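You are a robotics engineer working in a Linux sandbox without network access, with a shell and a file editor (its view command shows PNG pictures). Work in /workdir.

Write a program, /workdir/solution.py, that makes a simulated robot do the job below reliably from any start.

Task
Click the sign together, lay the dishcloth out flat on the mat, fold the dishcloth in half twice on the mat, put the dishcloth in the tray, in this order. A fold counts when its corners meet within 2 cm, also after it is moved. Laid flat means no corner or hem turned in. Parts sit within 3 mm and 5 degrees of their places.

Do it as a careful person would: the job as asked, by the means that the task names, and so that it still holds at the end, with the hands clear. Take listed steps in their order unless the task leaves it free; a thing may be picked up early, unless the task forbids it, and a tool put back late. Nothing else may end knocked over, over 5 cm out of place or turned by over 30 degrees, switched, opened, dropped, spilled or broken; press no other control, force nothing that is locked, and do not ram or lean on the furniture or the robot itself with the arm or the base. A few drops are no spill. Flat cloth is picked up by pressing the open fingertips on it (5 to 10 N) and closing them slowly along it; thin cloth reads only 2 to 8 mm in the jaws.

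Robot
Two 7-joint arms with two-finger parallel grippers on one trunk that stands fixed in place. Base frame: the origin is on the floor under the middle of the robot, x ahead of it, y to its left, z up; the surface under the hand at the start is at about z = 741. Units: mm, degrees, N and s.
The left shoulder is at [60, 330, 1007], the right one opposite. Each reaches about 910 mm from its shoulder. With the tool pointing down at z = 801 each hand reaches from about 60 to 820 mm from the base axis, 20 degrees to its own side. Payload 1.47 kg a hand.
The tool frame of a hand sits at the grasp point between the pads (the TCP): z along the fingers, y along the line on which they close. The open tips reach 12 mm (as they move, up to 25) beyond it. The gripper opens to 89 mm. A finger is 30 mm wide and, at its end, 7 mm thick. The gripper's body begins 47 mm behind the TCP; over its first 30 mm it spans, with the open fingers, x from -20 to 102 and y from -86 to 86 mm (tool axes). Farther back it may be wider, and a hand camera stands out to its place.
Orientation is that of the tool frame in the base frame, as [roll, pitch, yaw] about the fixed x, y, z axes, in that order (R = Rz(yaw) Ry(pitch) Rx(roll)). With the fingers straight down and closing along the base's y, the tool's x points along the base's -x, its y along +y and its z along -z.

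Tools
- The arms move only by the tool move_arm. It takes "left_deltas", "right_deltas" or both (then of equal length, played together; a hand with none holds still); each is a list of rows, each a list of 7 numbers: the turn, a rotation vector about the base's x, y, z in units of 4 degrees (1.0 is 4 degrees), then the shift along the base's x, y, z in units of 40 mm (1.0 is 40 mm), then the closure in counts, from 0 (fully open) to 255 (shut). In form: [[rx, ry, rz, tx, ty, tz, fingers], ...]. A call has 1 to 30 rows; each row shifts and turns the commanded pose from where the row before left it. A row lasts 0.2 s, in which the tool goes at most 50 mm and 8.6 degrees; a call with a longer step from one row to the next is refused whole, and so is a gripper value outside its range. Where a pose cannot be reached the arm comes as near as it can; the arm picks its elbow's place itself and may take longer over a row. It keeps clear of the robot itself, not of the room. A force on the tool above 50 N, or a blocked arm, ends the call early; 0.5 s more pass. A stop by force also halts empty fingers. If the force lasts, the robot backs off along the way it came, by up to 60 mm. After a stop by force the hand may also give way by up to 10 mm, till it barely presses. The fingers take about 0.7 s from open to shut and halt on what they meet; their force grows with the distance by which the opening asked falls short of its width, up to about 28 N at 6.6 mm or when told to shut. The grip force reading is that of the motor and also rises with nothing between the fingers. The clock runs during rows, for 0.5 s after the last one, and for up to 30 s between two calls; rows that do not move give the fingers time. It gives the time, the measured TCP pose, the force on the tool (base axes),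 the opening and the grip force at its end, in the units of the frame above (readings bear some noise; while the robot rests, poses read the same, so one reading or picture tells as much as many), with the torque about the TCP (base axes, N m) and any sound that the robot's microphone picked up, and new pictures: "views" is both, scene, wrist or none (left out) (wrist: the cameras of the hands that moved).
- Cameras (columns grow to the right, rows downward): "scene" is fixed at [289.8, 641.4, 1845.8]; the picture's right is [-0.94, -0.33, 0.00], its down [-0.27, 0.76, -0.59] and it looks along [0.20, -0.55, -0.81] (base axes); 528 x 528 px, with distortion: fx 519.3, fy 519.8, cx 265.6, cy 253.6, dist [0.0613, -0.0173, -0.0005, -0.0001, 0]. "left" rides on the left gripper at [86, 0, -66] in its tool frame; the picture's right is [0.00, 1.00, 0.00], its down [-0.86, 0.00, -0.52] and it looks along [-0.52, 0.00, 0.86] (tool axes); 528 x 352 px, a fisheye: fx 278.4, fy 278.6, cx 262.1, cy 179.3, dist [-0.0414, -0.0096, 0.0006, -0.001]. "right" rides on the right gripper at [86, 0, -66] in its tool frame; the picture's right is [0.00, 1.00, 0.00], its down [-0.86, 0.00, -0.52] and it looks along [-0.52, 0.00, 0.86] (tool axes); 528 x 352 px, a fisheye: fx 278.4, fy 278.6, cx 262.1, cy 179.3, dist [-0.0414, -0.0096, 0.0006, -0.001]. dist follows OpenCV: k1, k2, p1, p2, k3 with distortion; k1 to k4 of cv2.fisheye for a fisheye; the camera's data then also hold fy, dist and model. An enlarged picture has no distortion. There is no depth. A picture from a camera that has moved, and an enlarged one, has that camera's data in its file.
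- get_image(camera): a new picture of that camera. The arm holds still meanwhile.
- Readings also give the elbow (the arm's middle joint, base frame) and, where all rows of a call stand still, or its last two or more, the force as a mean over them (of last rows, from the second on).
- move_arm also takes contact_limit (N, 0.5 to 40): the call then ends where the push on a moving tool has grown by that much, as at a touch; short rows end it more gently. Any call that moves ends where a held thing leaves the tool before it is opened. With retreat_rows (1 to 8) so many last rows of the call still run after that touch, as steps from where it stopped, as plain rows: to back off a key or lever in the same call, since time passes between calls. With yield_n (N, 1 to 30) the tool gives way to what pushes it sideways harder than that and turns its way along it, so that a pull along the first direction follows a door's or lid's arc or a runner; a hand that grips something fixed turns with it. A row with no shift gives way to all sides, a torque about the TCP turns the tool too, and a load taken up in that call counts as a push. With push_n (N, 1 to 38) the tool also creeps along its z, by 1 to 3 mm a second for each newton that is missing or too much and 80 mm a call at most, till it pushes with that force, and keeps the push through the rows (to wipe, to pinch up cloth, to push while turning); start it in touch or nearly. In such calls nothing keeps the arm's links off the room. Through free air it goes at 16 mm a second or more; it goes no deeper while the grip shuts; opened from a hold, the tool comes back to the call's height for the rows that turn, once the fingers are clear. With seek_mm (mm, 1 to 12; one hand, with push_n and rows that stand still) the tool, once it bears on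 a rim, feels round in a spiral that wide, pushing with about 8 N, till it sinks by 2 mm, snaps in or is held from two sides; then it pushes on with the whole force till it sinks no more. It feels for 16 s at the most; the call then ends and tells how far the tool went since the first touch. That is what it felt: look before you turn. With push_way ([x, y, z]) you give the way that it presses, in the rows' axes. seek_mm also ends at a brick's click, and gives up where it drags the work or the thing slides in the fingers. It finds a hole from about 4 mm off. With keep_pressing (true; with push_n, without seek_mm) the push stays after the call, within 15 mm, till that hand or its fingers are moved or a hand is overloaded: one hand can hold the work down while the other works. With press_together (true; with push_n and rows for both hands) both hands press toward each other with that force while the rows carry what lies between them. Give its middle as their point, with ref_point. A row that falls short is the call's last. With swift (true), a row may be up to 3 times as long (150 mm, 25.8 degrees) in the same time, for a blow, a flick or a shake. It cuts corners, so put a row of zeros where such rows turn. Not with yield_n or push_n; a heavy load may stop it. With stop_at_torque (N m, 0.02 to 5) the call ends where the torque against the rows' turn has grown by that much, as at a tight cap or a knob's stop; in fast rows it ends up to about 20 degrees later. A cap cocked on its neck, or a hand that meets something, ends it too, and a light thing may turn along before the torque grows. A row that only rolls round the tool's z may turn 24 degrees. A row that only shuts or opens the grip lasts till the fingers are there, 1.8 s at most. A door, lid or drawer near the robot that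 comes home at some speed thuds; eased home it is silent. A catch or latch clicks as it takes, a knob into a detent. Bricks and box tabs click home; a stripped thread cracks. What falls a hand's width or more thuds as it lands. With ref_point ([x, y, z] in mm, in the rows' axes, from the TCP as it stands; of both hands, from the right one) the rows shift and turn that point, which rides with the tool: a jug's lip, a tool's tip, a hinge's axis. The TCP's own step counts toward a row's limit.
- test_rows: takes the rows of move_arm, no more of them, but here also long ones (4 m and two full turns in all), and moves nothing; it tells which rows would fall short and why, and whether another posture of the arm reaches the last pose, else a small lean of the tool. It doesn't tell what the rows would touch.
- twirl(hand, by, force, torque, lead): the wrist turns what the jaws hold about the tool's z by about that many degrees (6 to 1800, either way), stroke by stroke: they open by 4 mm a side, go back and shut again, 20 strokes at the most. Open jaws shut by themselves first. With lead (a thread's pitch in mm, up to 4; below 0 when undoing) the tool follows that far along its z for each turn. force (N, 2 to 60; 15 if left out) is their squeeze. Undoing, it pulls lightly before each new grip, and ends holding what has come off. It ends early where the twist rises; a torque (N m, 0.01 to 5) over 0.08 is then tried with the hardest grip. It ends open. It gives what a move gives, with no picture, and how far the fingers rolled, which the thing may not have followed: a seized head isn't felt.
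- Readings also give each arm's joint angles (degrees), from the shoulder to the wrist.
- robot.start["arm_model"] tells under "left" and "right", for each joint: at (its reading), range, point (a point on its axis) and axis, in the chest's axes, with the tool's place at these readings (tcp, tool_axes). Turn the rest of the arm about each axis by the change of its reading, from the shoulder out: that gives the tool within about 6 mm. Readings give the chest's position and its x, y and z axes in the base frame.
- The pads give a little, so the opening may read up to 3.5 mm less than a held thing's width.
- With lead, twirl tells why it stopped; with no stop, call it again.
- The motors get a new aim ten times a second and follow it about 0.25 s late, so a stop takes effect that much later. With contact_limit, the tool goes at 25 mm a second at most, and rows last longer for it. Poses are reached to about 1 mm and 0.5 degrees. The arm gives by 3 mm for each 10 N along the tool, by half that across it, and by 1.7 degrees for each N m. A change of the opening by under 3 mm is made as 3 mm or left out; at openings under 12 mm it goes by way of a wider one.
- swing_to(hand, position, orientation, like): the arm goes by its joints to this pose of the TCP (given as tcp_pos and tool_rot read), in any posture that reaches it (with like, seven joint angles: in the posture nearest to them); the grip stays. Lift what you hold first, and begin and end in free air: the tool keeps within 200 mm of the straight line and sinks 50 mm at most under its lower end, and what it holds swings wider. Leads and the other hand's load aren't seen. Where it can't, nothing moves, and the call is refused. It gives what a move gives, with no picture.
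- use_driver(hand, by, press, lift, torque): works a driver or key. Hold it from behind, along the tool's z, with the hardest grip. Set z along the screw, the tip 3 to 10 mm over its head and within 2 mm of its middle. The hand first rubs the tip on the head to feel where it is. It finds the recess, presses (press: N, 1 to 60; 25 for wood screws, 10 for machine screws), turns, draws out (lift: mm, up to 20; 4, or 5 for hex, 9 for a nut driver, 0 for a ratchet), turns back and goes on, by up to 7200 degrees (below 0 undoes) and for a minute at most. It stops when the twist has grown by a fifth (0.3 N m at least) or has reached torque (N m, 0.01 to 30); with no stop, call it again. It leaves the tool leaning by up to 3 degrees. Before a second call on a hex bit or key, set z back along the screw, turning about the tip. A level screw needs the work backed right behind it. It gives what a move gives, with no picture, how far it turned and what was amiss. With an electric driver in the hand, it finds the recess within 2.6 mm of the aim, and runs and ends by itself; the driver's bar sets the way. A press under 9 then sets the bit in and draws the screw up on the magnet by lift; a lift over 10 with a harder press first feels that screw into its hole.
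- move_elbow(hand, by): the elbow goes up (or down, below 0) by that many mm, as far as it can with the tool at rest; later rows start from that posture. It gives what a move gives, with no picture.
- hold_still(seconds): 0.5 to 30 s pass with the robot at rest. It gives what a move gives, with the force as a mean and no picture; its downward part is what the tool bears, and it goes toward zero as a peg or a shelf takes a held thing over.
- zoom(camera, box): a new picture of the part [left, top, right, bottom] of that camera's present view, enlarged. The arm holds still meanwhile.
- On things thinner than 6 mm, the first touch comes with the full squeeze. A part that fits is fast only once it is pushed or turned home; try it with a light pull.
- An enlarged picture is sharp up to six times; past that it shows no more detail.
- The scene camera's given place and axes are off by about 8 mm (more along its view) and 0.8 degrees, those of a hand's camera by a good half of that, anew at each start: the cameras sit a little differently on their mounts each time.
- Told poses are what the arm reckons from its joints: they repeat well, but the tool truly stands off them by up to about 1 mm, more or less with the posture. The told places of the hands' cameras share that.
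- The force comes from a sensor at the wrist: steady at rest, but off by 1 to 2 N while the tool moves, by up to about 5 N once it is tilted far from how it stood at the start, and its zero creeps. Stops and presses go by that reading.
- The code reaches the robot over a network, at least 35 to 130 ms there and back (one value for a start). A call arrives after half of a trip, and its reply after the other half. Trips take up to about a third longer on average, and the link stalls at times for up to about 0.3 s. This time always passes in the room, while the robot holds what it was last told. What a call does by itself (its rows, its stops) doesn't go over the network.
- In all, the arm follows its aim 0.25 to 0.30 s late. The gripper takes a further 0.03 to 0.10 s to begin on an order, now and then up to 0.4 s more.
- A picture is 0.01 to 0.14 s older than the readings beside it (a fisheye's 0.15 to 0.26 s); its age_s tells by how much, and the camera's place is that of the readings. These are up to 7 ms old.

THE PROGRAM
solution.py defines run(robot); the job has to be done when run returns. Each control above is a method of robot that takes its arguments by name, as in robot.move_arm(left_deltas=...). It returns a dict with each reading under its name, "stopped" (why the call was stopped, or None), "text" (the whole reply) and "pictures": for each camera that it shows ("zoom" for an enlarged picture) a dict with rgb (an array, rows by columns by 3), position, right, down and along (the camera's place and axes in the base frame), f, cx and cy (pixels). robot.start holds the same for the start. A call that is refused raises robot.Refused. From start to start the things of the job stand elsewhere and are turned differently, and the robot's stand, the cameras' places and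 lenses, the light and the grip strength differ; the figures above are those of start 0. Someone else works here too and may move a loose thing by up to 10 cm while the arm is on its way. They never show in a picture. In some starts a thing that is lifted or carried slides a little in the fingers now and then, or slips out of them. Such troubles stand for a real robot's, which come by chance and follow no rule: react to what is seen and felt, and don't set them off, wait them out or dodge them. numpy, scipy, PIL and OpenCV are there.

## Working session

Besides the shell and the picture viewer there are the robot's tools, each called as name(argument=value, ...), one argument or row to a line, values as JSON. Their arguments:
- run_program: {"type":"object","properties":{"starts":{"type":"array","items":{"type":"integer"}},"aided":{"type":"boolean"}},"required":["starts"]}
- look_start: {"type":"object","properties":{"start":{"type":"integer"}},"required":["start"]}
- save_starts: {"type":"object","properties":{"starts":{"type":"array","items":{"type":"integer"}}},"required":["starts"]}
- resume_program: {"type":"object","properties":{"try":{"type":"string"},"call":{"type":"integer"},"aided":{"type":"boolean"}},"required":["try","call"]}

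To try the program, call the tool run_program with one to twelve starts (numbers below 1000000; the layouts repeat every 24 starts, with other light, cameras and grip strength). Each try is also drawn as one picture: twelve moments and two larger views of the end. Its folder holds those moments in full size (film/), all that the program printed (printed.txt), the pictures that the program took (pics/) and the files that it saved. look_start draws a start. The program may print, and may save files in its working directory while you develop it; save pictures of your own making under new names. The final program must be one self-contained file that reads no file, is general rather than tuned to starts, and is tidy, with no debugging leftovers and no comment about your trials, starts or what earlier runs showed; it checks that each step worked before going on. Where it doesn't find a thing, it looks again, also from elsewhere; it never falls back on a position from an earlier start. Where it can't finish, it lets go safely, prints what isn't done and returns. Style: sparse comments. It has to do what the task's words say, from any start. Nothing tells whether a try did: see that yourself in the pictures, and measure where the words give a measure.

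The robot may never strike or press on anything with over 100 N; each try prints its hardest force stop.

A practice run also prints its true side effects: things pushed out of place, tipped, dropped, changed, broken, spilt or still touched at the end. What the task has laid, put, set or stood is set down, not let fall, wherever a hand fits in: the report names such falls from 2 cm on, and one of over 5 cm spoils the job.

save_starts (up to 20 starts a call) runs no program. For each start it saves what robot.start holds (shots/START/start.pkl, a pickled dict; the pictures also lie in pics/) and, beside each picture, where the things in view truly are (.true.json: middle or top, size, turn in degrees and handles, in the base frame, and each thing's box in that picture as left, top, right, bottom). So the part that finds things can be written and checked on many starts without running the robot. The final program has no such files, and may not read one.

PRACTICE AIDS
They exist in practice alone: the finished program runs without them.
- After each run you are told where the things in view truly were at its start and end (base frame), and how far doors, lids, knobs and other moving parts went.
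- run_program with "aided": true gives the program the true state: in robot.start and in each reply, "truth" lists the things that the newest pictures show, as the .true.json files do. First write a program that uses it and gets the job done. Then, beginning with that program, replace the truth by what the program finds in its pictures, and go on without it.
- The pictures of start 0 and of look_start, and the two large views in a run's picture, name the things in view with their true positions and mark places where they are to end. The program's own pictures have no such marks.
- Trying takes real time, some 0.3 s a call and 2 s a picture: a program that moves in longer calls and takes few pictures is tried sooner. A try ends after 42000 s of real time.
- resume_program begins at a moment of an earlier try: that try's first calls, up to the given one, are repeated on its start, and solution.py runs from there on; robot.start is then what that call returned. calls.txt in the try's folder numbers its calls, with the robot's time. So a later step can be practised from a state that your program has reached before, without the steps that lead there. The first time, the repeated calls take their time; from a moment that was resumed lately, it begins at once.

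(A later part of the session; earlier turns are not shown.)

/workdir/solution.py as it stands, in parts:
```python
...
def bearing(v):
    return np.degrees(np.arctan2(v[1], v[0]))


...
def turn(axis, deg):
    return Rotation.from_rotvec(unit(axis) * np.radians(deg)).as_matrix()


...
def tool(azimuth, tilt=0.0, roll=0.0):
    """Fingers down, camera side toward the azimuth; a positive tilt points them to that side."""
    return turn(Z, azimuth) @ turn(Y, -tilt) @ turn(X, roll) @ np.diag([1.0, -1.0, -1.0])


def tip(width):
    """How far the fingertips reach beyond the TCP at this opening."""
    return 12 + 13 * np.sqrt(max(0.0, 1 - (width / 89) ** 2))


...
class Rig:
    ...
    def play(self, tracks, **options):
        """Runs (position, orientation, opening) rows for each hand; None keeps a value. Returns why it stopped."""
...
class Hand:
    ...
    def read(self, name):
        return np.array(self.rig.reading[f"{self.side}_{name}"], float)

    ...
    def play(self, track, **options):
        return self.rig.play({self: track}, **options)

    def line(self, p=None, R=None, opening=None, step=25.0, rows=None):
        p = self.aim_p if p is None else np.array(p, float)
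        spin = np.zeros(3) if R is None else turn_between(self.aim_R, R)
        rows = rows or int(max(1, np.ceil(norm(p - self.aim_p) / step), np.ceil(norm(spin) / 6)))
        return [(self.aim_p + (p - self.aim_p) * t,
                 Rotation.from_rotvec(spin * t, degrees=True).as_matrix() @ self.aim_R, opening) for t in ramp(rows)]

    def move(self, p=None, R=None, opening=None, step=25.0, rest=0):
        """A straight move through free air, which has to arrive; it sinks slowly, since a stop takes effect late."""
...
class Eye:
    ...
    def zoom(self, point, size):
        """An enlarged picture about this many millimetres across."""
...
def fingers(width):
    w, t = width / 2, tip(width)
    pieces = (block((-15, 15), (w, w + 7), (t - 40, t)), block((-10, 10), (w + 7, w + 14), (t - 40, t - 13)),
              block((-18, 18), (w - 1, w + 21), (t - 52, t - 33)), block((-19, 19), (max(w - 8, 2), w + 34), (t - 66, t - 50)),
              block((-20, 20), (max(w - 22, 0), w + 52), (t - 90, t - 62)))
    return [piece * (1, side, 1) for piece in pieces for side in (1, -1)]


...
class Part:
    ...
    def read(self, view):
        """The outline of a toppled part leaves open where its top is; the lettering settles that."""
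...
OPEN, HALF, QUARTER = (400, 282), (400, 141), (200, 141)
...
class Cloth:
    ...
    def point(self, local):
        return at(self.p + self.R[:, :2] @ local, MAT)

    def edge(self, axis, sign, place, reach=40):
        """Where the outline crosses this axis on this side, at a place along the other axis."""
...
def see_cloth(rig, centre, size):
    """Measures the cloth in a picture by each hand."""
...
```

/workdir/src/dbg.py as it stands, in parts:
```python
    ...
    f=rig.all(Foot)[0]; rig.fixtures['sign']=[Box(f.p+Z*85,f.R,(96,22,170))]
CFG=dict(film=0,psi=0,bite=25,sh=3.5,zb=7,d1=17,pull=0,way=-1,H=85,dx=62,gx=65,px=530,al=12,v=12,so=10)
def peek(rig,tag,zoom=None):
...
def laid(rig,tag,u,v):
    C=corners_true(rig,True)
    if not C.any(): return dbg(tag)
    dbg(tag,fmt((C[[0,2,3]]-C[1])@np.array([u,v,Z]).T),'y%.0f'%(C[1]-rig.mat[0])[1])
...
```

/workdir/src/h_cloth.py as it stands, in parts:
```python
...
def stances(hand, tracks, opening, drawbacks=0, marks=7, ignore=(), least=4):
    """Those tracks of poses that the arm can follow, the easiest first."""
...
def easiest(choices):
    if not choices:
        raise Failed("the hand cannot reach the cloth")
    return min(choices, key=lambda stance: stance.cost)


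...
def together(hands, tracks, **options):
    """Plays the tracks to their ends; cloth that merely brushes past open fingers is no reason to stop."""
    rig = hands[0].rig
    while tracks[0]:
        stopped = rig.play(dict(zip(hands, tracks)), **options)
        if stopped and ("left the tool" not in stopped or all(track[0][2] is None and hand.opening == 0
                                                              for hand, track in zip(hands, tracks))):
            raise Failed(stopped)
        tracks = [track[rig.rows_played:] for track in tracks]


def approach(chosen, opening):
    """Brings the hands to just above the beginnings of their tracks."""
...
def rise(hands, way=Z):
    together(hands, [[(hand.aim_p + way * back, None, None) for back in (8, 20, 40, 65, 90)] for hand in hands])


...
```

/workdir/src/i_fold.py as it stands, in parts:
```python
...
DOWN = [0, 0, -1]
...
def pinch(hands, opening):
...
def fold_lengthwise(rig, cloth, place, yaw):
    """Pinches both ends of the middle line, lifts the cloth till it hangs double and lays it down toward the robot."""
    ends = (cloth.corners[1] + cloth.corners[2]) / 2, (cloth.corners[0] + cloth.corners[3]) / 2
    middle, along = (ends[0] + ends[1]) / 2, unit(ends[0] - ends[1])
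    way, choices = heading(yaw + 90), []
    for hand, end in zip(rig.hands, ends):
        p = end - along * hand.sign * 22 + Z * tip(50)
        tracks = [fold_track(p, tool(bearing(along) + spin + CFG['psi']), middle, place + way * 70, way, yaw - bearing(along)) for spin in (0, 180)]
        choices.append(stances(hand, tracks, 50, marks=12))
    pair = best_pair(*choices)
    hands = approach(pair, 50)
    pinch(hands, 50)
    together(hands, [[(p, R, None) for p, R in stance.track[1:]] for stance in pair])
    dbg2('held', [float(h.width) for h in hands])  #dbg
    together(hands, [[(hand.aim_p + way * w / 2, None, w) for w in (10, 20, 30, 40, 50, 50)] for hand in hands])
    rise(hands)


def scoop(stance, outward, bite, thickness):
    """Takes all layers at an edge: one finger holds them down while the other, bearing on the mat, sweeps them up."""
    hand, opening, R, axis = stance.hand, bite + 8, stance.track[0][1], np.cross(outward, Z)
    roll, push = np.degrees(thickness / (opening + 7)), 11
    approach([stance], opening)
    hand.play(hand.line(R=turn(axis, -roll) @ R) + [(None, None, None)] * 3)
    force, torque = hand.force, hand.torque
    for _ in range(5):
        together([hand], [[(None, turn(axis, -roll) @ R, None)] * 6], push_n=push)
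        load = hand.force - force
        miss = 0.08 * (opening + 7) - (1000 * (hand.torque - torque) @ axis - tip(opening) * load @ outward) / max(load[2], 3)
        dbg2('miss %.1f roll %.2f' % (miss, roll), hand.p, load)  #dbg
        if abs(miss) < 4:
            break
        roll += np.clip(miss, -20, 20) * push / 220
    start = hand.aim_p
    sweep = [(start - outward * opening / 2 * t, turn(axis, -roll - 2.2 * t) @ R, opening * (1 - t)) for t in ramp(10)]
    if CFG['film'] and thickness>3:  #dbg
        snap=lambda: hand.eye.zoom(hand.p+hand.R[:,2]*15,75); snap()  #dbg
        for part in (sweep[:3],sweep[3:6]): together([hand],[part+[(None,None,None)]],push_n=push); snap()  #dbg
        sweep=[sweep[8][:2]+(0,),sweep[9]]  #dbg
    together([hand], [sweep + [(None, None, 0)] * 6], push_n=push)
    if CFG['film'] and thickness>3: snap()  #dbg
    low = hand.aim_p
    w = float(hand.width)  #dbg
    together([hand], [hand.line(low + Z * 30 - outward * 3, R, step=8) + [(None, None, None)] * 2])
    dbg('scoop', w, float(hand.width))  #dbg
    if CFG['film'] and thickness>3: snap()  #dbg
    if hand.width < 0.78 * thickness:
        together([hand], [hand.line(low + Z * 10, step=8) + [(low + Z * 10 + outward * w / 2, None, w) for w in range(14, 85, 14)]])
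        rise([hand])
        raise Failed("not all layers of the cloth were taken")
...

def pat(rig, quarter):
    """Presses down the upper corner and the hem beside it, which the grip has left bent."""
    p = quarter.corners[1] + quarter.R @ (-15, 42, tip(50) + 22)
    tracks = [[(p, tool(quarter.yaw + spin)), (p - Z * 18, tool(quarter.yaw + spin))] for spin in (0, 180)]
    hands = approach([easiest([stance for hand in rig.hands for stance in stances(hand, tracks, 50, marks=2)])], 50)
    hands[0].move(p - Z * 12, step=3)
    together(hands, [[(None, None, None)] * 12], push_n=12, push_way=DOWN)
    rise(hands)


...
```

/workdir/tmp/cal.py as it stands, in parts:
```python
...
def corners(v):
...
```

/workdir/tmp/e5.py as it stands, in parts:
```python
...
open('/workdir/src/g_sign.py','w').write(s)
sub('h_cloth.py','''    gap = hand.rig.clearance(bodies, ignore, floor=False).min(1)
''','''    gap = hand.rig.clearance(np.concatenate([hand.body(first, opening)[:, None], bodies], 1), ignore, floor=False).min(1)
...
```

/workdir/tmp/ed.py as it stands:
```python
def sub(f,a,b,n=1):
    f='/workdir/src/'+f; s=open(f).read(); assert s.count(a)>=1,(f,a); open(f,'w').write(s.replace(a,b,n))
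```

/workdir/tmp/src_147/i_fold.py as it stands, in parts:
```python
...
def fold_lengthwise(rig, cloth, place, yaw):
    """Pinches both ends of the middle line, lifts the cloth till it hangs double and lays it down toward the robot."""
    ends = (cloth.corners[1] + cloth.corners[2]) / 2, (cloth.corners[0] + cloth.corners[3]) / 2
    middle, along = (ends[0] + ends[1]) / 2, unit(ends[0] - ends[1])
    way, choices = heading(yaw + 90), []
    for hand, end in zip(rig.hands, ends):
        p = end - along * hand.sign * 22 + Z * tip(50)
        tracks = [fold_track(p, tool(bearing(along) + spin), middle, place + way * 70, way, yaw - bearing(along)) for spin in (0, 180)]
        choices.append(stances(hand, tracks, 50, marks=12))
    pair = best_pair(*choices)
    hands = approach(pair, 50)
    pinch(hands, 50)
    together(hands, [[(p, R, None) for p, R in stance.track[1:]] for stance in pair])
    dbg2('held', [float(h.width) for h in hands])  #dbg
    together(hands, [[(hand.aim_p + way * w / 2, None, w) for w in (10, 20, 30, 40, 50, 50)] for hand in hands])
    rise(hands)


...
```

```bash
cd /workdir
cd tmp; python3 - <<'P'
from ed import sub
sub('h_cloth.py','''        tracks = [track[rig.rows_played:] for track in tracks]''','''        tracks = [track[max(1, rig.rows_played - 2 * bool(stopped)):] for track in tracks]''')
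sub('i_fold.py',"tool(bearing(along) + spin + CFG['psi']), middle","tool(bearing(along) + spin), middle")
sub('i_fold.py',"p = end - along * hand.sign * 22 + Z * tip(50)","p = end - along * hand.sign * 22 + Z * tip(CFG['o1']) + X * CFG['off']")
sub('i_fold.py',"""    hands = approach(pair, 50)
    pinch(hands, 50)""","""    hands = approach(pair, CFG['o1'])
    pinch(hands, CFG['o1'])""")
sub('i_fold.py','''    """Presses down the upper corner and the hem beside it, which the grip has left bent."""
    p = quarter.corners[1] + quarter.R @ (-15, 42, tip(50) + 22)
    tracks = [[(p, tool(quarter.yaw + spin)), (p - Z * 18, tool(quarter.yaw + spin))] for spin in (0, 180)]
    hands = approach([easiest([stance for hand in rig.hands for stance in stances(hand, tracks, 50, marks=2)])], 50)
    hands[0].move(p - Z * 12, step=3)
    together(hands, [[(None, None, None)] * 12], push_n=12, push_way=DOWN)
    rise(hands)
''','''    """Smooths the upper hem, which the grip has left bent, by pressing on it and spreading the fingers."""
    p = quarter.corners[1] + quarter.R @ (-18, 57, tip(45) + 22)
    tracks = [[(p, tool(quarter.yaw + spin)), (p - Z * 18, tool(quarter.yaw + spin))] for spin in (0, 180)]
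    hands = approach([easiest([stance for hand in rig.hands for stance in stances(hand, tracks, 75, marks=2)])], CFG['w0'])
    hands[0].move(p - Z * 12, step=3)
    together(hands, [[(None, None, None)] * 8], push_n=CFG['pn'], push_way=DOWN)
    laid(rig, 'pressed', -np.cross(quarter.R[:, 0], Z), quarter.R[:, 0])  #dbg
    together(hands, [[(None, None, w) for w in (*np.linspace(CFG['w0'], 75, 10), 75, 75)]], push_n=CFG['pn'], push_way=DOWN)
    laid(rig, 'spread', -np.cross(quarter.R[:, 0], Z), quarter.R[:, 0])  #dbg
    rise(hands)
''')
sub('dbg.py',"CFG=dict(film=0,psi=0,","CFG=dict(film=0,o1=50,off=0,w0=45,pn=6,")
sub('dbg.py',"so=10)","so=-3)")
P
cd ..; cat > dev/cfgs.txt <<'E'
72 o1=42,off=0,zb=7,pn=6
73 o1=42,off=5,zb=10,pn=6
74 o1=42,off=0,zb=7,pn=3
75 o1=42,off=-5,zb=10,pn=6
76 o1=50,off=-5,zb=7,pn=6,w0=75
77 o1=42,off=5,zb=10,pn=3
78 o1=42,off=-5,zb=10,pn=6
79 o1=50,off=5,zb=10,pn=6,w0=75
80 o1=42,off=5,zb=7,pn=6
83 o1=42,off=0,zb=7,pn=6
90 o1=42,off=-5,zb=7,pn=3
91 o1=42,off=0,zb=10,pn=6
E
cat > tmp/c5.py <<'E'
import sys,glob,numpy as np
for r in sys.argv[1:]:
  for d in sorted(glob.glob('/workdir/runs/%s_start*'%r)):
    try: L=[l.split()[1:] for l in open(d+'/log.txt')]
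    except OSError: continue
    g=lambda k,n=None:[w for w in L if w and w[0]==k and (n is None or len(w)==n)]
    def t(f):
        try: return f()
        except (IndexError,ValueError,SyntaxError): return '-'
    F=lambda a:str(a).replace(' ','')
    lay=lambda k:[w for w in g(k,3) if w[2][0]=='y'][-1]
    Q=[w for w in g('quarter') if 'SPREAD' in w]; T=[w for w in g('tray') if 'SPREAD' in w]
    print(d.split('start')[-1],t(lambda:g('CFG')[0][1].replace('=','')),t(lambda:''.join(g('pinch')[-1][1:])),t(lambda:''.join([w for w in g('strip') if 'yaw' in w][-1][-2:])),t(lambda:g('far')[-1][1][0]),'p'+t(lambda:g('top')[-1][1]),'sc',' '.join('%.0f/%.0f'%(float(w[1]),float(w[2])) for w in g('scoop')),
      'O',t(lambda:F(eval(lay('open')[1])[2])),'drag',t(lambda:int(lay('brushed')[2][1:])-int(lay('open')[2][1:])),'Q',t(lambda:F(eval(Q[0][-3])[1:])),t(lambda:Q[0][-1]),'>',t(lambda:Q[-1][-3]),t(lambda:Q[-1][-1]),'T',t(lambda:T[-1][-3]),t(lambda:T[-1][-1]),t(lambda:T[-1][1]))
E
./mk.sh e69; python3 -c "import ast;ast.parse(open('solution.py').read())"
```

```text
(no output)
```

run_program(
  starts=[72,73,74,75,76,77,78,79,80,83,90,91],
  aided=true,
)

```text
start 72: the program ran to its end; ended at 302 s after 162 calls; force stops 0; side effects: none; picture: runs/150_start72/film.png
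truly, at the start (base frame, mm): card frame middle [678.0, -317.0, 769.0], turned -164.0 degrees; offer card middle [693.0, 149.0, 778.0], turned -87.0 degrees; header clip middle [689.0, 272.0, 755.0], turned 82.0 degrees; sign post middle [685.0, -209.0, 749.0], turned 176.0 degrees; sign post middle [670.0, -111.0, 749.0], turned 98.0 degrees; dishcloth middle [458.0, 253.0, 739.0], its own corners [[316.0, 462.0, 741.0], [273.0, 199.0, 674.0], [592.0, 52.0, 742.0], [691.0, 315.0, 741.0]], 100% lying open; mat top [490.0, -100.0, 741.0], turned -90.0 degrees; show tray top [545.0, -543.0, 744.0], turned -80.0 degrees
truly, at the end (base frame, mm): card frame middle [678.0, -317.0, 769.0], turned -164.0 degrees; offer card middle [693.0, 149.0, 778.0], turned -87.0 degrees; header clip middle [689.0, 272.0, 755.0], turned 82.0 degrees; sign post middle [685.0, -211.0, 749.0], turned -94.0 degrees; sign post middle [670.0, -111.0, 749.0], turned 98.0 degrees; dishcloth middle [558.0, -519.0, 751.0], its own corners [[603.0, -421.0, 765.0], [582.0, -421.0, 774.0], [590.0, -415.0, 777.0], [593.0, -416.0, 772.0]], 27% lying open; mat top [490.0, -100.0, 741.0], turned -90.0 degrees; show tray top [545.0, -543.0, 744.0], turned -80.0 degrees; tray middle [545.0, -543.0, 771.0], turned -80.0 degrees

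start 73: the program ran to its end; ended at 193 s after 102 calls; force stops 0; side effects: none; picture: runs/150_start73/film.png
truly, at the start (base frame, mm): card frame middle [697.0, -111.0, 769.0], turned 155.0 degrees; offer card middle [720.0, 269.0, 778.0], turned -76.0 degrees; header clip middle [720.0, 394.0, 755.0], turned -136.0 degrees; sign post middle [685.0, 221.0, 750.0], turned -93.0 degrees; sign post middle [765.0, 160.0, 749.0], turned -97.0 degrees; dishcloth middle [477.0, 346.0, 741.0], its own corners [[274.0, 496.0, 736.0], [271.0, 214.0, 738.0], [672.0, 204.0, 741.0], [676.0, 479.0, 741.0]], 100% lying open; mat top [490.0, 0.0, 741.0], turned -90.0 degrees; show tray top [533.0, -393.0, 744.0], turned -91.0 degrees; card block middle [718.0, 269.0, 750.0], turned -76.0 degrees; tray middle [533.0, -393.0, 771.0], turned -91.0 degrees; sign foot middle [715.0, 100.0, 752.0], turned -90.0 degrees
truly, at the end (base frame, mm): card frame middle [697.0, -111.0, 769.0], turned 155.0 degrees; offer card middle [720.0, 270.0, 778.0], turned -76.0 degrees; header clip middle [720.0, 394.0, 755.0], turned -136.0 degrees; sign post middle [651.0, 218.0, 750.0], turned 88.0 degrees; sign post middle [765.0, 160.0, 749.0], turned -97.0 degrees; dishcloth middle [527.0, 86.0, 750.0], its own corners [[373.0, -2.0, 742.0], [629.0, -96.0, 742.0], [531.0, 281.0, 741.0], [548.0, 160.0, 743.0]], 58% lying open; mat top [490.0, 0.0, 741.0], turned -90.0 degrees; show tray top [533.0, -393.0, 744.0], turned -91.0 degrees
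Trying again: the first fold is not neat.
Trying again: the first fold is not neat.
Trying again: the first fold is not neat.
FAILED it failed three times

start 74: the program ran to its end; ended at 257 s after 141 calls; force stops 0; side effects: none; picture: runs/150_start74/film.png
truly, at the start (base frame, mm): card frame middle [746.0, -218.0, 768.0], turned 42.0 degrees; offer card middle [724.0, 163.0, 778.0], turned -62.0 degrees; header clip middle [749.0, 254.0, 755.0], turned -138.0 degrees; sign post middle [667.0, -189.0, 749.0], turned -68.0 degrees; dishcloth middle [449.0, 237.0, 739.0], its own corners [[273.0, 397.0, 711.0], [276.0, 119.0, 690.0], [634.0, 90.0, 742.0], [655.0, 361.0, 741.0]], 95% lying open; mat top [490.0, -100.0, 741.0], turned -90.0 degrees; show tray top [610.0, -449.0, 744.0], turned -94.0 degrees; card block middle [723.0, 162.0, 750.0], turned -62.0 degrees; sign foot middle [715.0, 0.0, 752.0], turned -90.0 degrees
truly, at the end (base frame, mm): card frame middle [746.0, -218.0, 768.0], turned 42.0 degrees; offer card middle [724.0, 163.0, 778.0], turned -62.0 degrees; header clip middle [749.0, 254.0, 755.0], turned -138.0 degrees; sign post middle [614.0, 199.0, 749.0], turned 124.0 degrees; sign post middle [667.0, -189.0, 749.0], turned -68.0 degrees; dishcloth middle [537.0, -429.0, 751.0], its own corners [[592.0, -337.0, 766.0], [588.0, -337.0, 765.0], [590.0, -333.0, 770.0], [591.0, -333.0, 766.0]], 26% lying open; mat top [490.0, -100.0, 741.0], turned -90.0 degrees; show tray top [610.0, -449.0, 744.0], turned -94.0 degrees; tray middle [610.0, -449.0, 771.0], turned -94.0 degrees

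start 75: the program ran to its end; ended at 287 s after 155 calls; force stops 0; side effects: none; picture: runs/150_start75/film.png
truly, at the start (base frame, mm): card frame middle [620.0, -316.0, 769.0], turned -156.0 degrees; offer card middle [679.0, 106.0, 778.0], turned -88.0 degrees; header clip middle [637.0, 122.0, 755.0], turned -90.0 degrees; sign post middle [657.0, -143.0, 749.0], turned 165.0 degrees; sign post middle [663.0, -226.0, 749.0], turned -94.0 degrees; dishcloth middle [408.0, 213.0, 740.0], its own corners [[218.0, 345.0, 702.0], [217.0, 64.0, 725.0], [614.0, 87.0, 741.0], [593.0, 368.0, 741.0]], 100% lying open; mat top [440.0, -150.0, 741.0], turned -90.0 degrees; show tray top [544.0, -545.0, 744.0], turned -101.0 degrees; card block middle [677.0, 106.0, 750.0], turned -88.0 degrees; sign foot middle [665.0, -50.0, 752.0], turned -90.0 degrees; leaflet middle [838.0, -18.0, 873.0], turned -98.0 degrees
truly, at the end (base frame, mm): card frame middle [620.0, -316.0, 769.0], turned -156.0 degrees; offer card middle [679.0, 106.0, 778.0], turned -88.0 degrees; header clip middle [637.0, 122.0, 755.0], turned -90.0 degrees; sign post middle [657.0, -143.0, 749.0], turned 165.0 degrees; sign post middle [663.0, -226.0, 749.0], turned -94.0 degrees; dishcloth middle [474.0, -517.0, 751.0], its own corners [[547.0, -430.0, 765.0], [546.0, -434.0, 759.0], [536.0, -427.0, 767.0], [539.0, -430.0, 761.0]], 27% lying open; mat top [440.0, -150.0, 741.0], turned -90.0 degrees; show tray top [544.0, -545.0, 744.0], turned -101.0 degrees; tray middle [544.0, -545.0, 771.0], turned -101.0 degrees

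start 76: the program ran to its end; ended at 246 s after 134 calls; force stops 0; side effects: none; picture: runs/150_start76/film.png
truly, at the start (base frame, mm): card frame middle [619.0, -209.0, 769.0], turned 18.0 degrees; offer card middle [644.0, 78.0, 778.0], turned -92.0 degrees; header clip middle [706.0, 148.0, 755.0], turned 96.0 degrees; sign post middle [659.0, -328.0, 749.0], turned 115.0 degrees; sign post middle [742.0, -320.0, 749.0], turned -153.0 degrees; dishcloth middle [402.0, 270.0, 739.0], its own corners [[249.0, 472.0, 741.0], [223.0, 204.0, 671.0], [547.0, 77.0, 742.0], [631.0, 345.0, 741.0]], 100% lying open; mat top [440.0, -150.0, 741.0], turned -90.0 degrees; show tray top [490.0, -585.0, 744.0], turned -92.0 degrees
truly, at the end (base frame, mm): card frame middle [619.0, -209.0, 769.0], turned 18.0 degrees; offer card middle [644.0, 78.0, 778.0], turned -92.0 degrees; header clip middle [706.0, 148.0, 755.0], turned 96.0 degrees; sign post middle [659.0, -328.0, 749.0], turned 115.0 degrees; sign post middle [742.0, -320.0, 749.0], turned -153.0 degrees; dishcloth middle [424.0, -569.0, 751.0], its own corners [[499.0, -486.0, 758.0], [499.0, -495.0, 750.0], [500.0, -475.0, 759.0], [504.0, -487.0, 745.0]], 27% lying open; mat top [440.0, -150.0, 741.0], turned -90.0 degrees; show tray top [490.0, -585.0, 744.0], turned -92.0 degrees; tray middle [490.0, -585.0, 771.0], turned -92.0 degrees

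start 77: the program ran to its end; ended at 399 s after 226 calls; force stops 0; side effects: none; picture: runs/150_start77/film.png
truly, at the start (base frame, mm): card frame middle [683.0, -55.0, 768.0], turned -178.0 degrees; offer card middle [697.0, 162.0, 778.0], turned -103.0 degrees; header clip middle [634.0, 251.0, 755.0], turned 95.0 degrees; sign post middle [738.0, -223.0, 749.0], turned 125.0 degrees; sign post middle [677.0, -166.0, 749.0], turned -86.0 degrees; dishcloth middle [400.0, 307.0, 739.0], its own corners [[221.0, 406.0, 675.0], [227.0, 132.0, 738.0], [622.0, 213.0, 741.0], [561.0, 488.0, 741.0]], 100% lying open; mat top [440.0, -50.0, 741.0], turned -90.0 degrees; show tray top [524.0, -487.0, 744.0], turned -81.0 degrees; sign foot middle [665.0, 50.0, 752.0], turned -90.0 degrees; card block middle [696.0, 162.0, 750.0], turned -103.0 degrees; tray middle [524.0, -487.0, 771.0], turned -81.0 degrees
truly, at the end (base frame, mm): card frame middle [683.0, -55.0, 768.0], turned -178.0 degrees; offer card middle [697.0, 162.0, 778.0], turned -103.0 degrees; header clip middle [634.0, 251.0, 755.0], turned 95.0 degrees; sign post middle [738.0, -223.0, 749.0], turned 125.0 degrees; sign post middle [677.0, -166.0, 749.0], turned -86.0 degrees; dishcloth middle [529.0, -467.0, 750.0], its own corners [[582.0, -369.0, 762.0], [583.0, -375.0, 756.0], [574.0, -362.0, 773.0], [576.0, -364.0, 767.0]], 27% lying open; mat top [440.0, -50.0, 741.0], turned -90.0 degrees; show tray top [524.0, -487.0, 744.0], turned -81.0 degrees; tray middle [524.0, -487.0, 771.0], turned -81.0 degrees
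Trying again: the cloth was not pinched.

start 78: the program ran to its end; ended at 279 s after 150 calls; force stops 0; side effects: none; picture: runs/150_start78/film.png
truly, at the start (base frame, mm): card frame middle [730.0, -184.0, 768.0], turned 11.0 degrees; offer card middle [705.0, 273.0, 778.0], turned -88.0 degrees; header clip middle [632.0, 271.0, 755.0], turned 58.0 degrees; sign post middle [732.0, 163.0, 749.0], turned -108.0 degrees; sign post middle [698.0, 32.0, 749.0], turned -12.0 degrees; dishcloth middle [421.0, 375.0, 740.0], its own corners [[241.0, 553.0, 741.0], [213.0, 275.0, 709.0], [593.0, 205.0, 742.0], [638.0, 483.0, 741.0]], 100% lying open; mat top [440.0, 50.0, 741.0], turned -90.0 degrees; show tray top [475.0, -394.0, 744.0], turned -90.0 degrees; tray middle [475.0, -394.0, 771.0], turned -90.0 degrees; sign foot middle [665.0, 150.0, 752.0], turned -90.0 degrees; card block middle [703.0, 273.0, 750.0], turned -88.0 degrees
truly, at the end (base frame, mm): card frame middle [730.0, -184.0, 768.0], turned 11.0 degrees; offer card middle [705.0, 273.0, 778.0], turned -88.0 degrees; header clip middle [632.0, 271.0, 755.0], turned 58.0 degrees; sign post middle [732.0, 163.0, 749.0], turned -108.0 degrees; sign post middle [698.0, 32.0, 749.0], turned -12.0 degrees; dishcloth middle [448.0, -381.0, 750.0], its own corners [[528.0, -295.0, 757.0], [529.0, -286.0, 755.0], [511.0, -288.0, 749.0], [508.0, -293.0, 745.0]], 28% lying open; mat top [440.0, 50.0, 741.0], turned -90.0 degrees; show tray top [475.0, -394.0, 744.0], turned -90.0 degrees; tray middle [475.0, -394.0, 771.0], turned -90.0 degrees

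start 79: the program ran to its end; ended at 252 s after 141 calls; force stops 0; side effects: none; picture: runs/150_start79/film.png
truly, at the start (base frame, mm): card frame middle [712.0, -244.0, 768.0], turned 175.0 degrees; offer card middle [581.0, 219.0, 778.0], turned -60.0 degrees; header clip middle [592.0, 334.0, 755.0], turned -137.0 degrees; sign post middle [651.0, -147.0, 749.0], turned -98.0 degrees; sign post middle [597.0, -94.0, 749.0], turned 95.0 degrees; dishcloth middle [361.0, 337.0, 739.0], its own corners [[212.0, 542.0, 741.0], [173.0, 276.0, 679.0], [502.0, 141.0, 742.0], [592.0, 407.0, 741.0]], 100% lying open; mat top [390.0, -50.0, 741.0], turned -90.0 degrees; show tray top [499.0, -434.0, 744.0], turned -95.0 degrees; card block middle [579.0, 218.0, 750.0], turned -60.0 degrees; sign foot middle [615.0, 50.0, 752.0], turned -90.0 degrees; leaflet middle [812.0, 90.0, 873.0], turned -90.0 degrees
truly, at the end (base frame, mm): card frame middle [712.0, -244.0, 768.0], turned 175.0 degrees; offer card middle [581.0, 219.0, 778.0], turned -60.0 degrees; header clip middle [585.0, 335.0, 755.0], turned -145.0 degrees; sign post middle [651.0, -147.0, 749.0], turned -98.0 degrees; sign post middle [597.0, -94.0, 749.0], turned 95.0 degrees; dishcloth middle [428.0, -414.0, 750.0], its own corners [[499.0, -324.0, 761.0], [500.0, -329.0, 755.0], [486.0, -319.0, 766.0], [488.0, -322.0, 760.0]], 26% lying open; mat top [390.0, -50.0, 741.0], turned -90.0 degrees; show tray top [499.0, -434.0, 744.0], turned -95.0 degrees; tray middle [499.0, -434.0, 771.0], turned -95.0 degrees

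start 80: the program ran to its end; ended at 419 s after 224 calls; force stops 0; side effects: none; picture: runs/150_start80/film.png
truly, at the start (base frame, mm): card frame middle [684.0, -127.0, 768.0], turned -114.0 degrees; offer card middle [679.0, 257.0, 778.0], turned -88.0 degrees; header clip middle [702.0, 403.0, 755.0], turned 6.0 degrees; sign post middle [610.0, 261.0, 749.0], turned -27.0 degrees; sign post middle [803.0, -183.0, 749.0], turned 130.0 degrees; dishcloth middle [409.0, 314.0, 740.0], its own corners [[273.0, 526.0, 741.0], [222.0, 265.0, 677.0], [545.0, 121.0, 742.0], [633.0, 347.0, 741.0]], 97% lying open; mat top [440.0, 0.0, 741.0], turned -90.0 degrees; show tray top [522.0, -421.0, 744.0], turned -87.0 degrees; card block middle [677.0, 256.0, 750.0], turned -88.0 degrees; sign foot middle [665.0, 100.0, 752.0], turned -90.0 degrees; tray middle [522.0, -421.0, 771.0], turned -87.0 degrees
truly, at the end (base frame, mm): card frame middle [684.0, -127.0, 768.0], turned -114.0 degrees; offer card middle [679.0, 257.0, 778.0], turned -88.0 degrees; header clip middle [702.0, 403.0, 755.0], turned 6.0 degrees; sign post middle [610.0, 261.0, 749.0], turned -27.0 degrees; sign post middle [803.0, -183.0, 749.0], turned 130.0 degrees; dishcloth middle [466.0, 11.0, 745.0], its own corners [[579.0, -171.0, 742.0], [545.0, -179.0, 744.0], [501.0, 213.0, 742.0], [491.0, 149.0, 746.0]], 52% lying open; mat top [440.0, 0.0, 741.0], turned -90.0 degrees; show tray top [522.0, -421.0, 744.0], turned -87.0 degrees
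Trying again: the cloth was not pinched.
Trying again: stopped in row 15 (right hand): the held thing left the tool; the commanded pose is now the measured one.
Trying again: the hands cannot reach the cloth.
FAILED it failed three times

start 83: the program ran to its end; ended at 276 s after 150 calls; force stops 0; side effects: none; picture: runs/150_start83/film.png
truly, at the start (base frame, mm): card frame middle [715.0, -44.0, 768.0], turned 104.0 degrees; offer card middle [625.0, 317.0, 778.0], turned -119.0 degrees; header clip middle [758.0, 407.0, 755.0], turned -20.0 degrees; sign post middle [694.0, -169.0, 749.0], turned -71.0 degrees; sign post middle [615.0, 53.0, 750.0], turned -17.0 degrees; dishcloth middle [400.0, 460.0, 739.0], its own corners [[233.0, 651.0, 740.0], [225.0, 379.0, 673.0], [556.0, 276.0, 742.0], [623.0, 549.0, 741.0]], 99% lying open; mat top [440.0, 50.0, 741.0], turned -90.0 degrees; show tray top [565.0, -367.0, 744.0], turned -94.0 degrees; card block middle [623.0, 318.0, 750.0], turned -119.0 degrees; tray middle [565.0, -367.0, 771.0], turned -94.0 degrees; sign foot middle [665.0, 150.0, 752.0], turned -90.0 degrees
truly, at the end (base frame, mm): card frame middle [715.0, -44.0, 768.0], turned 104.0 degrees; offer card middle [625.0, 317.0, 778.0], turned -119.0 degrees; header clip middle [758.0, 407.0, 755.0], turned -20.0 degrees; sign post middle [694.0, -169.0, 749.0], turned -71.0 degrees; sign post middle [615.0, 52.0, 750.0], turned -101.0 degrees; dishcloth middle [491.0, -348.0, 751.0], its own corners [[543.0, -254.0, 766.0], [536.0, -252.0, 770.0], [541.0, -250.0, 770.0], [543.0, -251.0, 767.0]], 26% lying open; mat top [440.0, 50.0, 741.0], turned -90.0 degrees; show tray top [565.0, -367.0, 744.0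], turned -94.0 degrees; tray middle [565.0, -367.0, 771.0], turned -94.0 degrees; stock carton middle [870.0, -470.0, 795.0], turned -90.0 degrees

start 90: the program ran to its end; ended at 307 s after 172 calls; force stops 0; side effects: none; picture: runs/150_start90/film.png
truly, at the start (base frame, mm): card frame middle [701.0, 25.0, 768.0], turned 112.0 degrees; offer card middle [765.0, 292.0, 778.0], turned -102.0 degrees; header clip middle [727.0, 407.0, 755.0], turned -135.0 degrees; sign post middle [688.0, 313.0, 749.0], turned -3.0 degrees; sign post middle [674.0, -82.0, 750.0], turned 31.0 degrees; dishcloth middle [455.0, 448.0, 739.0], its own corners [[269.0, 574.0, 696.0], [268.0, 294.0, 726.0], [664.0, 328.0, 741.0], [637.0, 608.0, 741.0]], 100% lying open; mat top [490.0, 50.0, 741.0], turned -90.0 degrees; show tray top [561.0, -386.0, 744.0], turned -88.0 degrees; sign foot middle [715.0, 150.0, 752.0], turned -90.0 degrees; card block middle [763.0, 292.0, 750.0], turned -102.0 degrees
truly, at the end (base frame, mm): card frame middle [701.0, 25.0, 768.0], turned 112.0 degrees; offer card middle [765.0, 292.0, 778.0], turned -102.0 degrees; header clip middle [727.0, 407.0, 755.0], turned -135.0 degrees; sign post middle [688.0, 313.0, 749.0], turned -3.0 degrees; sign post middle [674.0, -82.0, 750.0], turned 31.0 degrees; dishcloth middle [503.0, -371.0, 751.0], its own corners [[578.0, -299.0, 749.0], [581.0, -275.0, 759.0], [587.0, -279.0, 751.0], [525.0, -273.0, 766.0]], 30% lying open; mat top [490.0, 50.0, 741.0], turned -90.0 degrees; show tray top [561.0, -386.0, 744.0], turned -88.0 degrees; tray middle [561.0, -386.0, 771.0], turned -88.0 degrees

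start 91: the program ran to its end; ended at 274 s after 150 calls; force stops 0; side effects: none; picture: runs/150_start91/film.png
truly, at the start (base frame, mm): card frame middle [669.0, -75.0, 768.0], turned -85.0 degrees; offer card middle [709.0, 313.0, 778.0], turned -87.0 degrees; header clip middle [718.0, 443.0, 755.0], turned -23.0 degrees; sign post middle [704.0, 47.0, 749.0], turned 46.0 degrees; sign post middle [780.0, -97.0, 749.0], turned -25.0 degrees; dishcloth middle [473.0, 459.0, 740.0], its own corners [[259.0, 562.0, 708.0], [298.0, 286.0, 741.0], [694.0, 361.0, 741.0], [638.0, 637.0, 741.0]], 100% lying open; mat top [490.0, 50.0, 741.0], turned -90.0 degrees; show tray top [551.0, -321.0, 744.0], turned -99.0 degrees; tray middle [551.0, -321.0, 771.0], turned -99.0 degrees
truly, at the end (base frame, mm): card frame middle [669.0, -75.0, 768.0], turned -85.0 degrees; offer card middle [709.0, 313.0, 778.0], turned -87.0 degrees; header clip middle [718.0, 443.0, 755.0], turned -23.0 degrees; sign post middle [704.0, 47.0, 749.0], turned 46.0 degrees; sign post middle [780.0, -97.0, 749.0], turned -25.0 degrees; dishcloth middle [480.0, -293.0, 750.0], its own corners [[555.0, -209.0, 765.0], [555.0, -216.0, 758.0], [558.0, -207.0, 765.0], [561.0, -212.0, 757.0]], 27% lying open; mat top [490.0, 50.0, 741.0], turned -90.0 degrees; show tray top [551.0, -321.0, 744.0], turned -99.0 degrees; tray middle [551.0, -321.0, 771.0], turned -99.0 degrees
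```

```bash
cd /workdir; python3 tmp/c5.py 150; grep -h FAILED runs/150_*/log.txt
```

```text
72 o142,off0,zb7,pn6 [2.7,2.7] [-1,-3][3,-5] r p0 sc 8/6 6/3 O [11,-14,19] drag 1 Q [[9,-2,2],[11,-6,13]] 19 > [[-1,-3,-1],[9,-2,2],[10,-5,10]] 15 T [[-3,-2,-5],[9,-3,-3],[-11,-10,-12]] 23 m0.93
73 o142,off5,zb10,pn6 [4.0,1.6] [7,-122][232,143] - p- sc  O - drag - Q - - > - - T - - -
74 o142,off0,zb7,pn3 [2.8,2.8] [-2,-5][4,-8] r p62 sc 6/6 4/4 O [6,-8,18] drag 2 Q [[3,-1,2],[5,0,11]] 14 > [[-2,-5,-1],[2,-2,2],[2,-1,9]] 12 T [[-1,0,-4],[3,-4,-5],[-1,-4,-4]] 7 m0.90
75 o142,off-5,zb10,pn6 [2.0,2.6] [1,-3][3,-6] r p26 sc 6/5 4/4 O [-8,-7,9] drag 1 Q [[-14,-3,0],[-9,3,3]] 15 > [[1,-3,-2],[-15,-4,0],[-12,2,6]] 17 T [[-3,-3,-6],[-10,-7,-8],[-11,-3,-2]] 15 m0.91
76 o150,off-5,zb7,pn6,w075 [4.3,2.3] [-2,-3][5,-7] r p2 sc 7/6 13/12 O [9,-6,14] drag 2 Q [[2,1,2],[12,11,10]] 23 > [[-2,-3,-1],[3,0,2],[12,10,9]] 22 T [[-5,-12,-14],[-1,-20,-9],[0,-11,-1]] 22 m0.97
77 o142,off5,zb10,pn3 [2.7,2.7] [-2,-6][3,-8] r p0 sc 8/7 7/5 O [8,-10,13] drag 2 Q [[4,-6,2],[10,3,11]] 18 > [[-1,-5,-1],[4,-6,2],[7,2,7]] 13 T [[-2,-2,-6],[-7,-14,-17],[-7,-8,-11]] 23 m0.92
78 o142,off-5,zb10,pn6 [2.0,3.2] [3,-4][5,-6] l p0 sc 9/4 8/4 O [1,-13,18] drag 0 Q [[-12,14,1],[-1,4,13]] 23 > [[4,-5,-1],[-12,14,0],[-3,8,8]] 24 T [[3,-5,-4],[-18,3,6],[-17,-6,8]] 24 m0.93
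79 o150,off5,zb10,pn6,w075 [2.4,2.4] [-2,-2][3,-7] r p25 sc 8/7 12/6 O [5,-9,16] drag 2 Q [[1,-2,2],[8,7,10]] 18 > [[-2,-2,-1],[1,-1,2],[7,7,9]] 16 T [[-2,-3,-6],[-14,-10,-11],[-13,-5,-5]] 20 m0.93
80 o142,off5,zb7,pn6 [3.2,1.6] - - p- sc  O - drag - Q - - > - - T - - -
83 o142,off0,zb7,pn6 [2.8,2.8] [-2,-2][4,-8] l p0 sc 8/6 7/3 O [6,-3,15] drag 28 Q [[3,2,9],[7,0,13]] 17 > [[0,-3,-1],[3,2,2],[6,1,8]] 12 T [[-2,-1,-3],[5,-1,0],[-1,-4,-4]] 8 m0.90
90 o142,off-5,zb7,pn3 [3.2,2.8] [56,-9][0,11] l p0 sc 6/3 5/4 O [32,-47,18] drag 39 Q [[14,-74,4],[28,-46,18]] 79 > [[63,-15,0],[5,-79,7],[15,-51,17]] 88 T [[62,5,15],[6,4,8],[9,-20,-2]] 64 m0.97
91 o142,off0,zb10,pn6 [2.7,2.7] [-2,-4][4,-9] l p48 sc 6/6 6/6 O [8,-3,16] drag 2 Q [[2,-1,1],[8,11,8]] 20 > [[-1,-4,-1],[2,-1,2],[8,11,6]] 19 T [[-4,-5,-8],[2,-9,-7],[3,-2,0]] 12 m0.89
#83 FAILED the first fold is not neat < second_fold persist do_cloth run <module>
#92 FAILED the first fold is not neat < second_fold persist do_cloth run <module>
#101 FAILED the first fold is not neat < second_fold persist do_cloth run <module>
#55 FAILED the cloth was not pinched < pinch fold_lengthwise first_fold persist do_cloth
#93 FAILED the cloth was not pinched < pinch fold_lengthwise first_fold persist do_cloth
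#208 FAILED stopped in row 15 (right hand): the held thing left the tool; the commanded pose is now the measured one < together fold_lengthwise first_fold persist do_cloth
#223 FAILED the hands cannot reach the cloth < best_pair swing_round lay_out first_fold persist
```

```bash
cd /workdir
cd tmp; python3 - <<'P'
from ed import sub
sub('i_fold.py',"p = end - along * hand.sign * 22 + Z * tip(CFG['o1']) + X * CFG['off']","p = end - along * hand.sign * 22 + Z * tip(50)")
sub('i_fold.py',"""    hands = approach(pair, CFG['o1'])
    pinch(hands, CFG['o1'])""","""    hands = approach(pair, 50)
    pinch(hands, 50)""")
sub('i_fold.py',"""    laid(rig, 'spread', -np.cross(quarter.R[:, 0], Z), quarter.R[:, 0])  #dbg
    rise(hands)
""","""    laid(rig, 'spread', -np.cross(quarter.R[:, 0], Z), quarter.R[:, 0])  #dbg
    if CFG['hd']: together(hands, [hands[0].line(hands[0].aim_p + quarter.R[:, 0] * CFG['hd'], step=4)], push_n=CFG['pn'], push_way=DOWN)  #dbg
    rise(hands)
    if CFG['iron']: iron(rig, quarter)  #dbg
""")
sub('j_main.py',"""    pat(rig, quarter)
""","""    pat(rig, quarter)
    if CFG['hd'] or CFG['iron']: quarter = see_cloth(rig, place, QUARTER)  #dbg
""")
sub('i_fold.py',"""    hand.play(hand.line(R=turn(axis, -roll) @ R) + [(None, None, None)] * 3)
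""","""    hand.play(hand.line(R=turn(axis, -roll) @ R) + [(None, None, None)] * 3)
    if CFG['snap'] and thickness>3: hand.eye.zoom(hand.p+hand.R[:,2]*25,90)  #dbg
""")
sub('i_fold.py',"""    if CFG['film'] and thickness>3: snap()  #dbg
    if hand.width""","""    if CFG['snap'] and thickness>3: hand.eye.zoom(hand.p+hand.R[:,2]*25,90)  #dbg
    if hand.width""")
sub('dbg.py',"CFG=dict(film=0,o1=50,off=0,","CFG=dict(film=0,snap=0,hd=0,iron=0,")
P
cd ..; cat >> src/dbg.py <<'E'
def iron(rig,q):
    p=q.point((q.edge(0,-1,CFG['so'],25)+CFG['iron'],CFG['so']))+Z*(tip(0)+25)
    st=easiest(stances(rig.right,[[(p,tool(q.yaw+s)),(p-Z*20,tool(q.yaw+s))] for s in (90,-90)],0,marks=2)); h=st.hand
    approach([st],0); h.move(p-Z*15,step=3); together([h],[[(None,None,None)]*12],push_n=15,push_way=DOWN); rise([h])
E
cat > dev/cfgs.txt <<'E'
72 snap=1,iron=7
76 snap=1,hd=15
77 snap=1,d1=10
79 snap=1,iron=7
80 snap=1,hd=15
85 snap=1,d1=10
86 snap=1,iron=7
87 snap=1,hd=15
94 snap=1,d1=10
95 snap=1,iron=7
75 snap=1,hd=15
82 snap=1,d1=10
E
./mk.sh e69; python3 -c "import ast;ast.parse(open('solution.py').read())"
```

```text
(no output)
```

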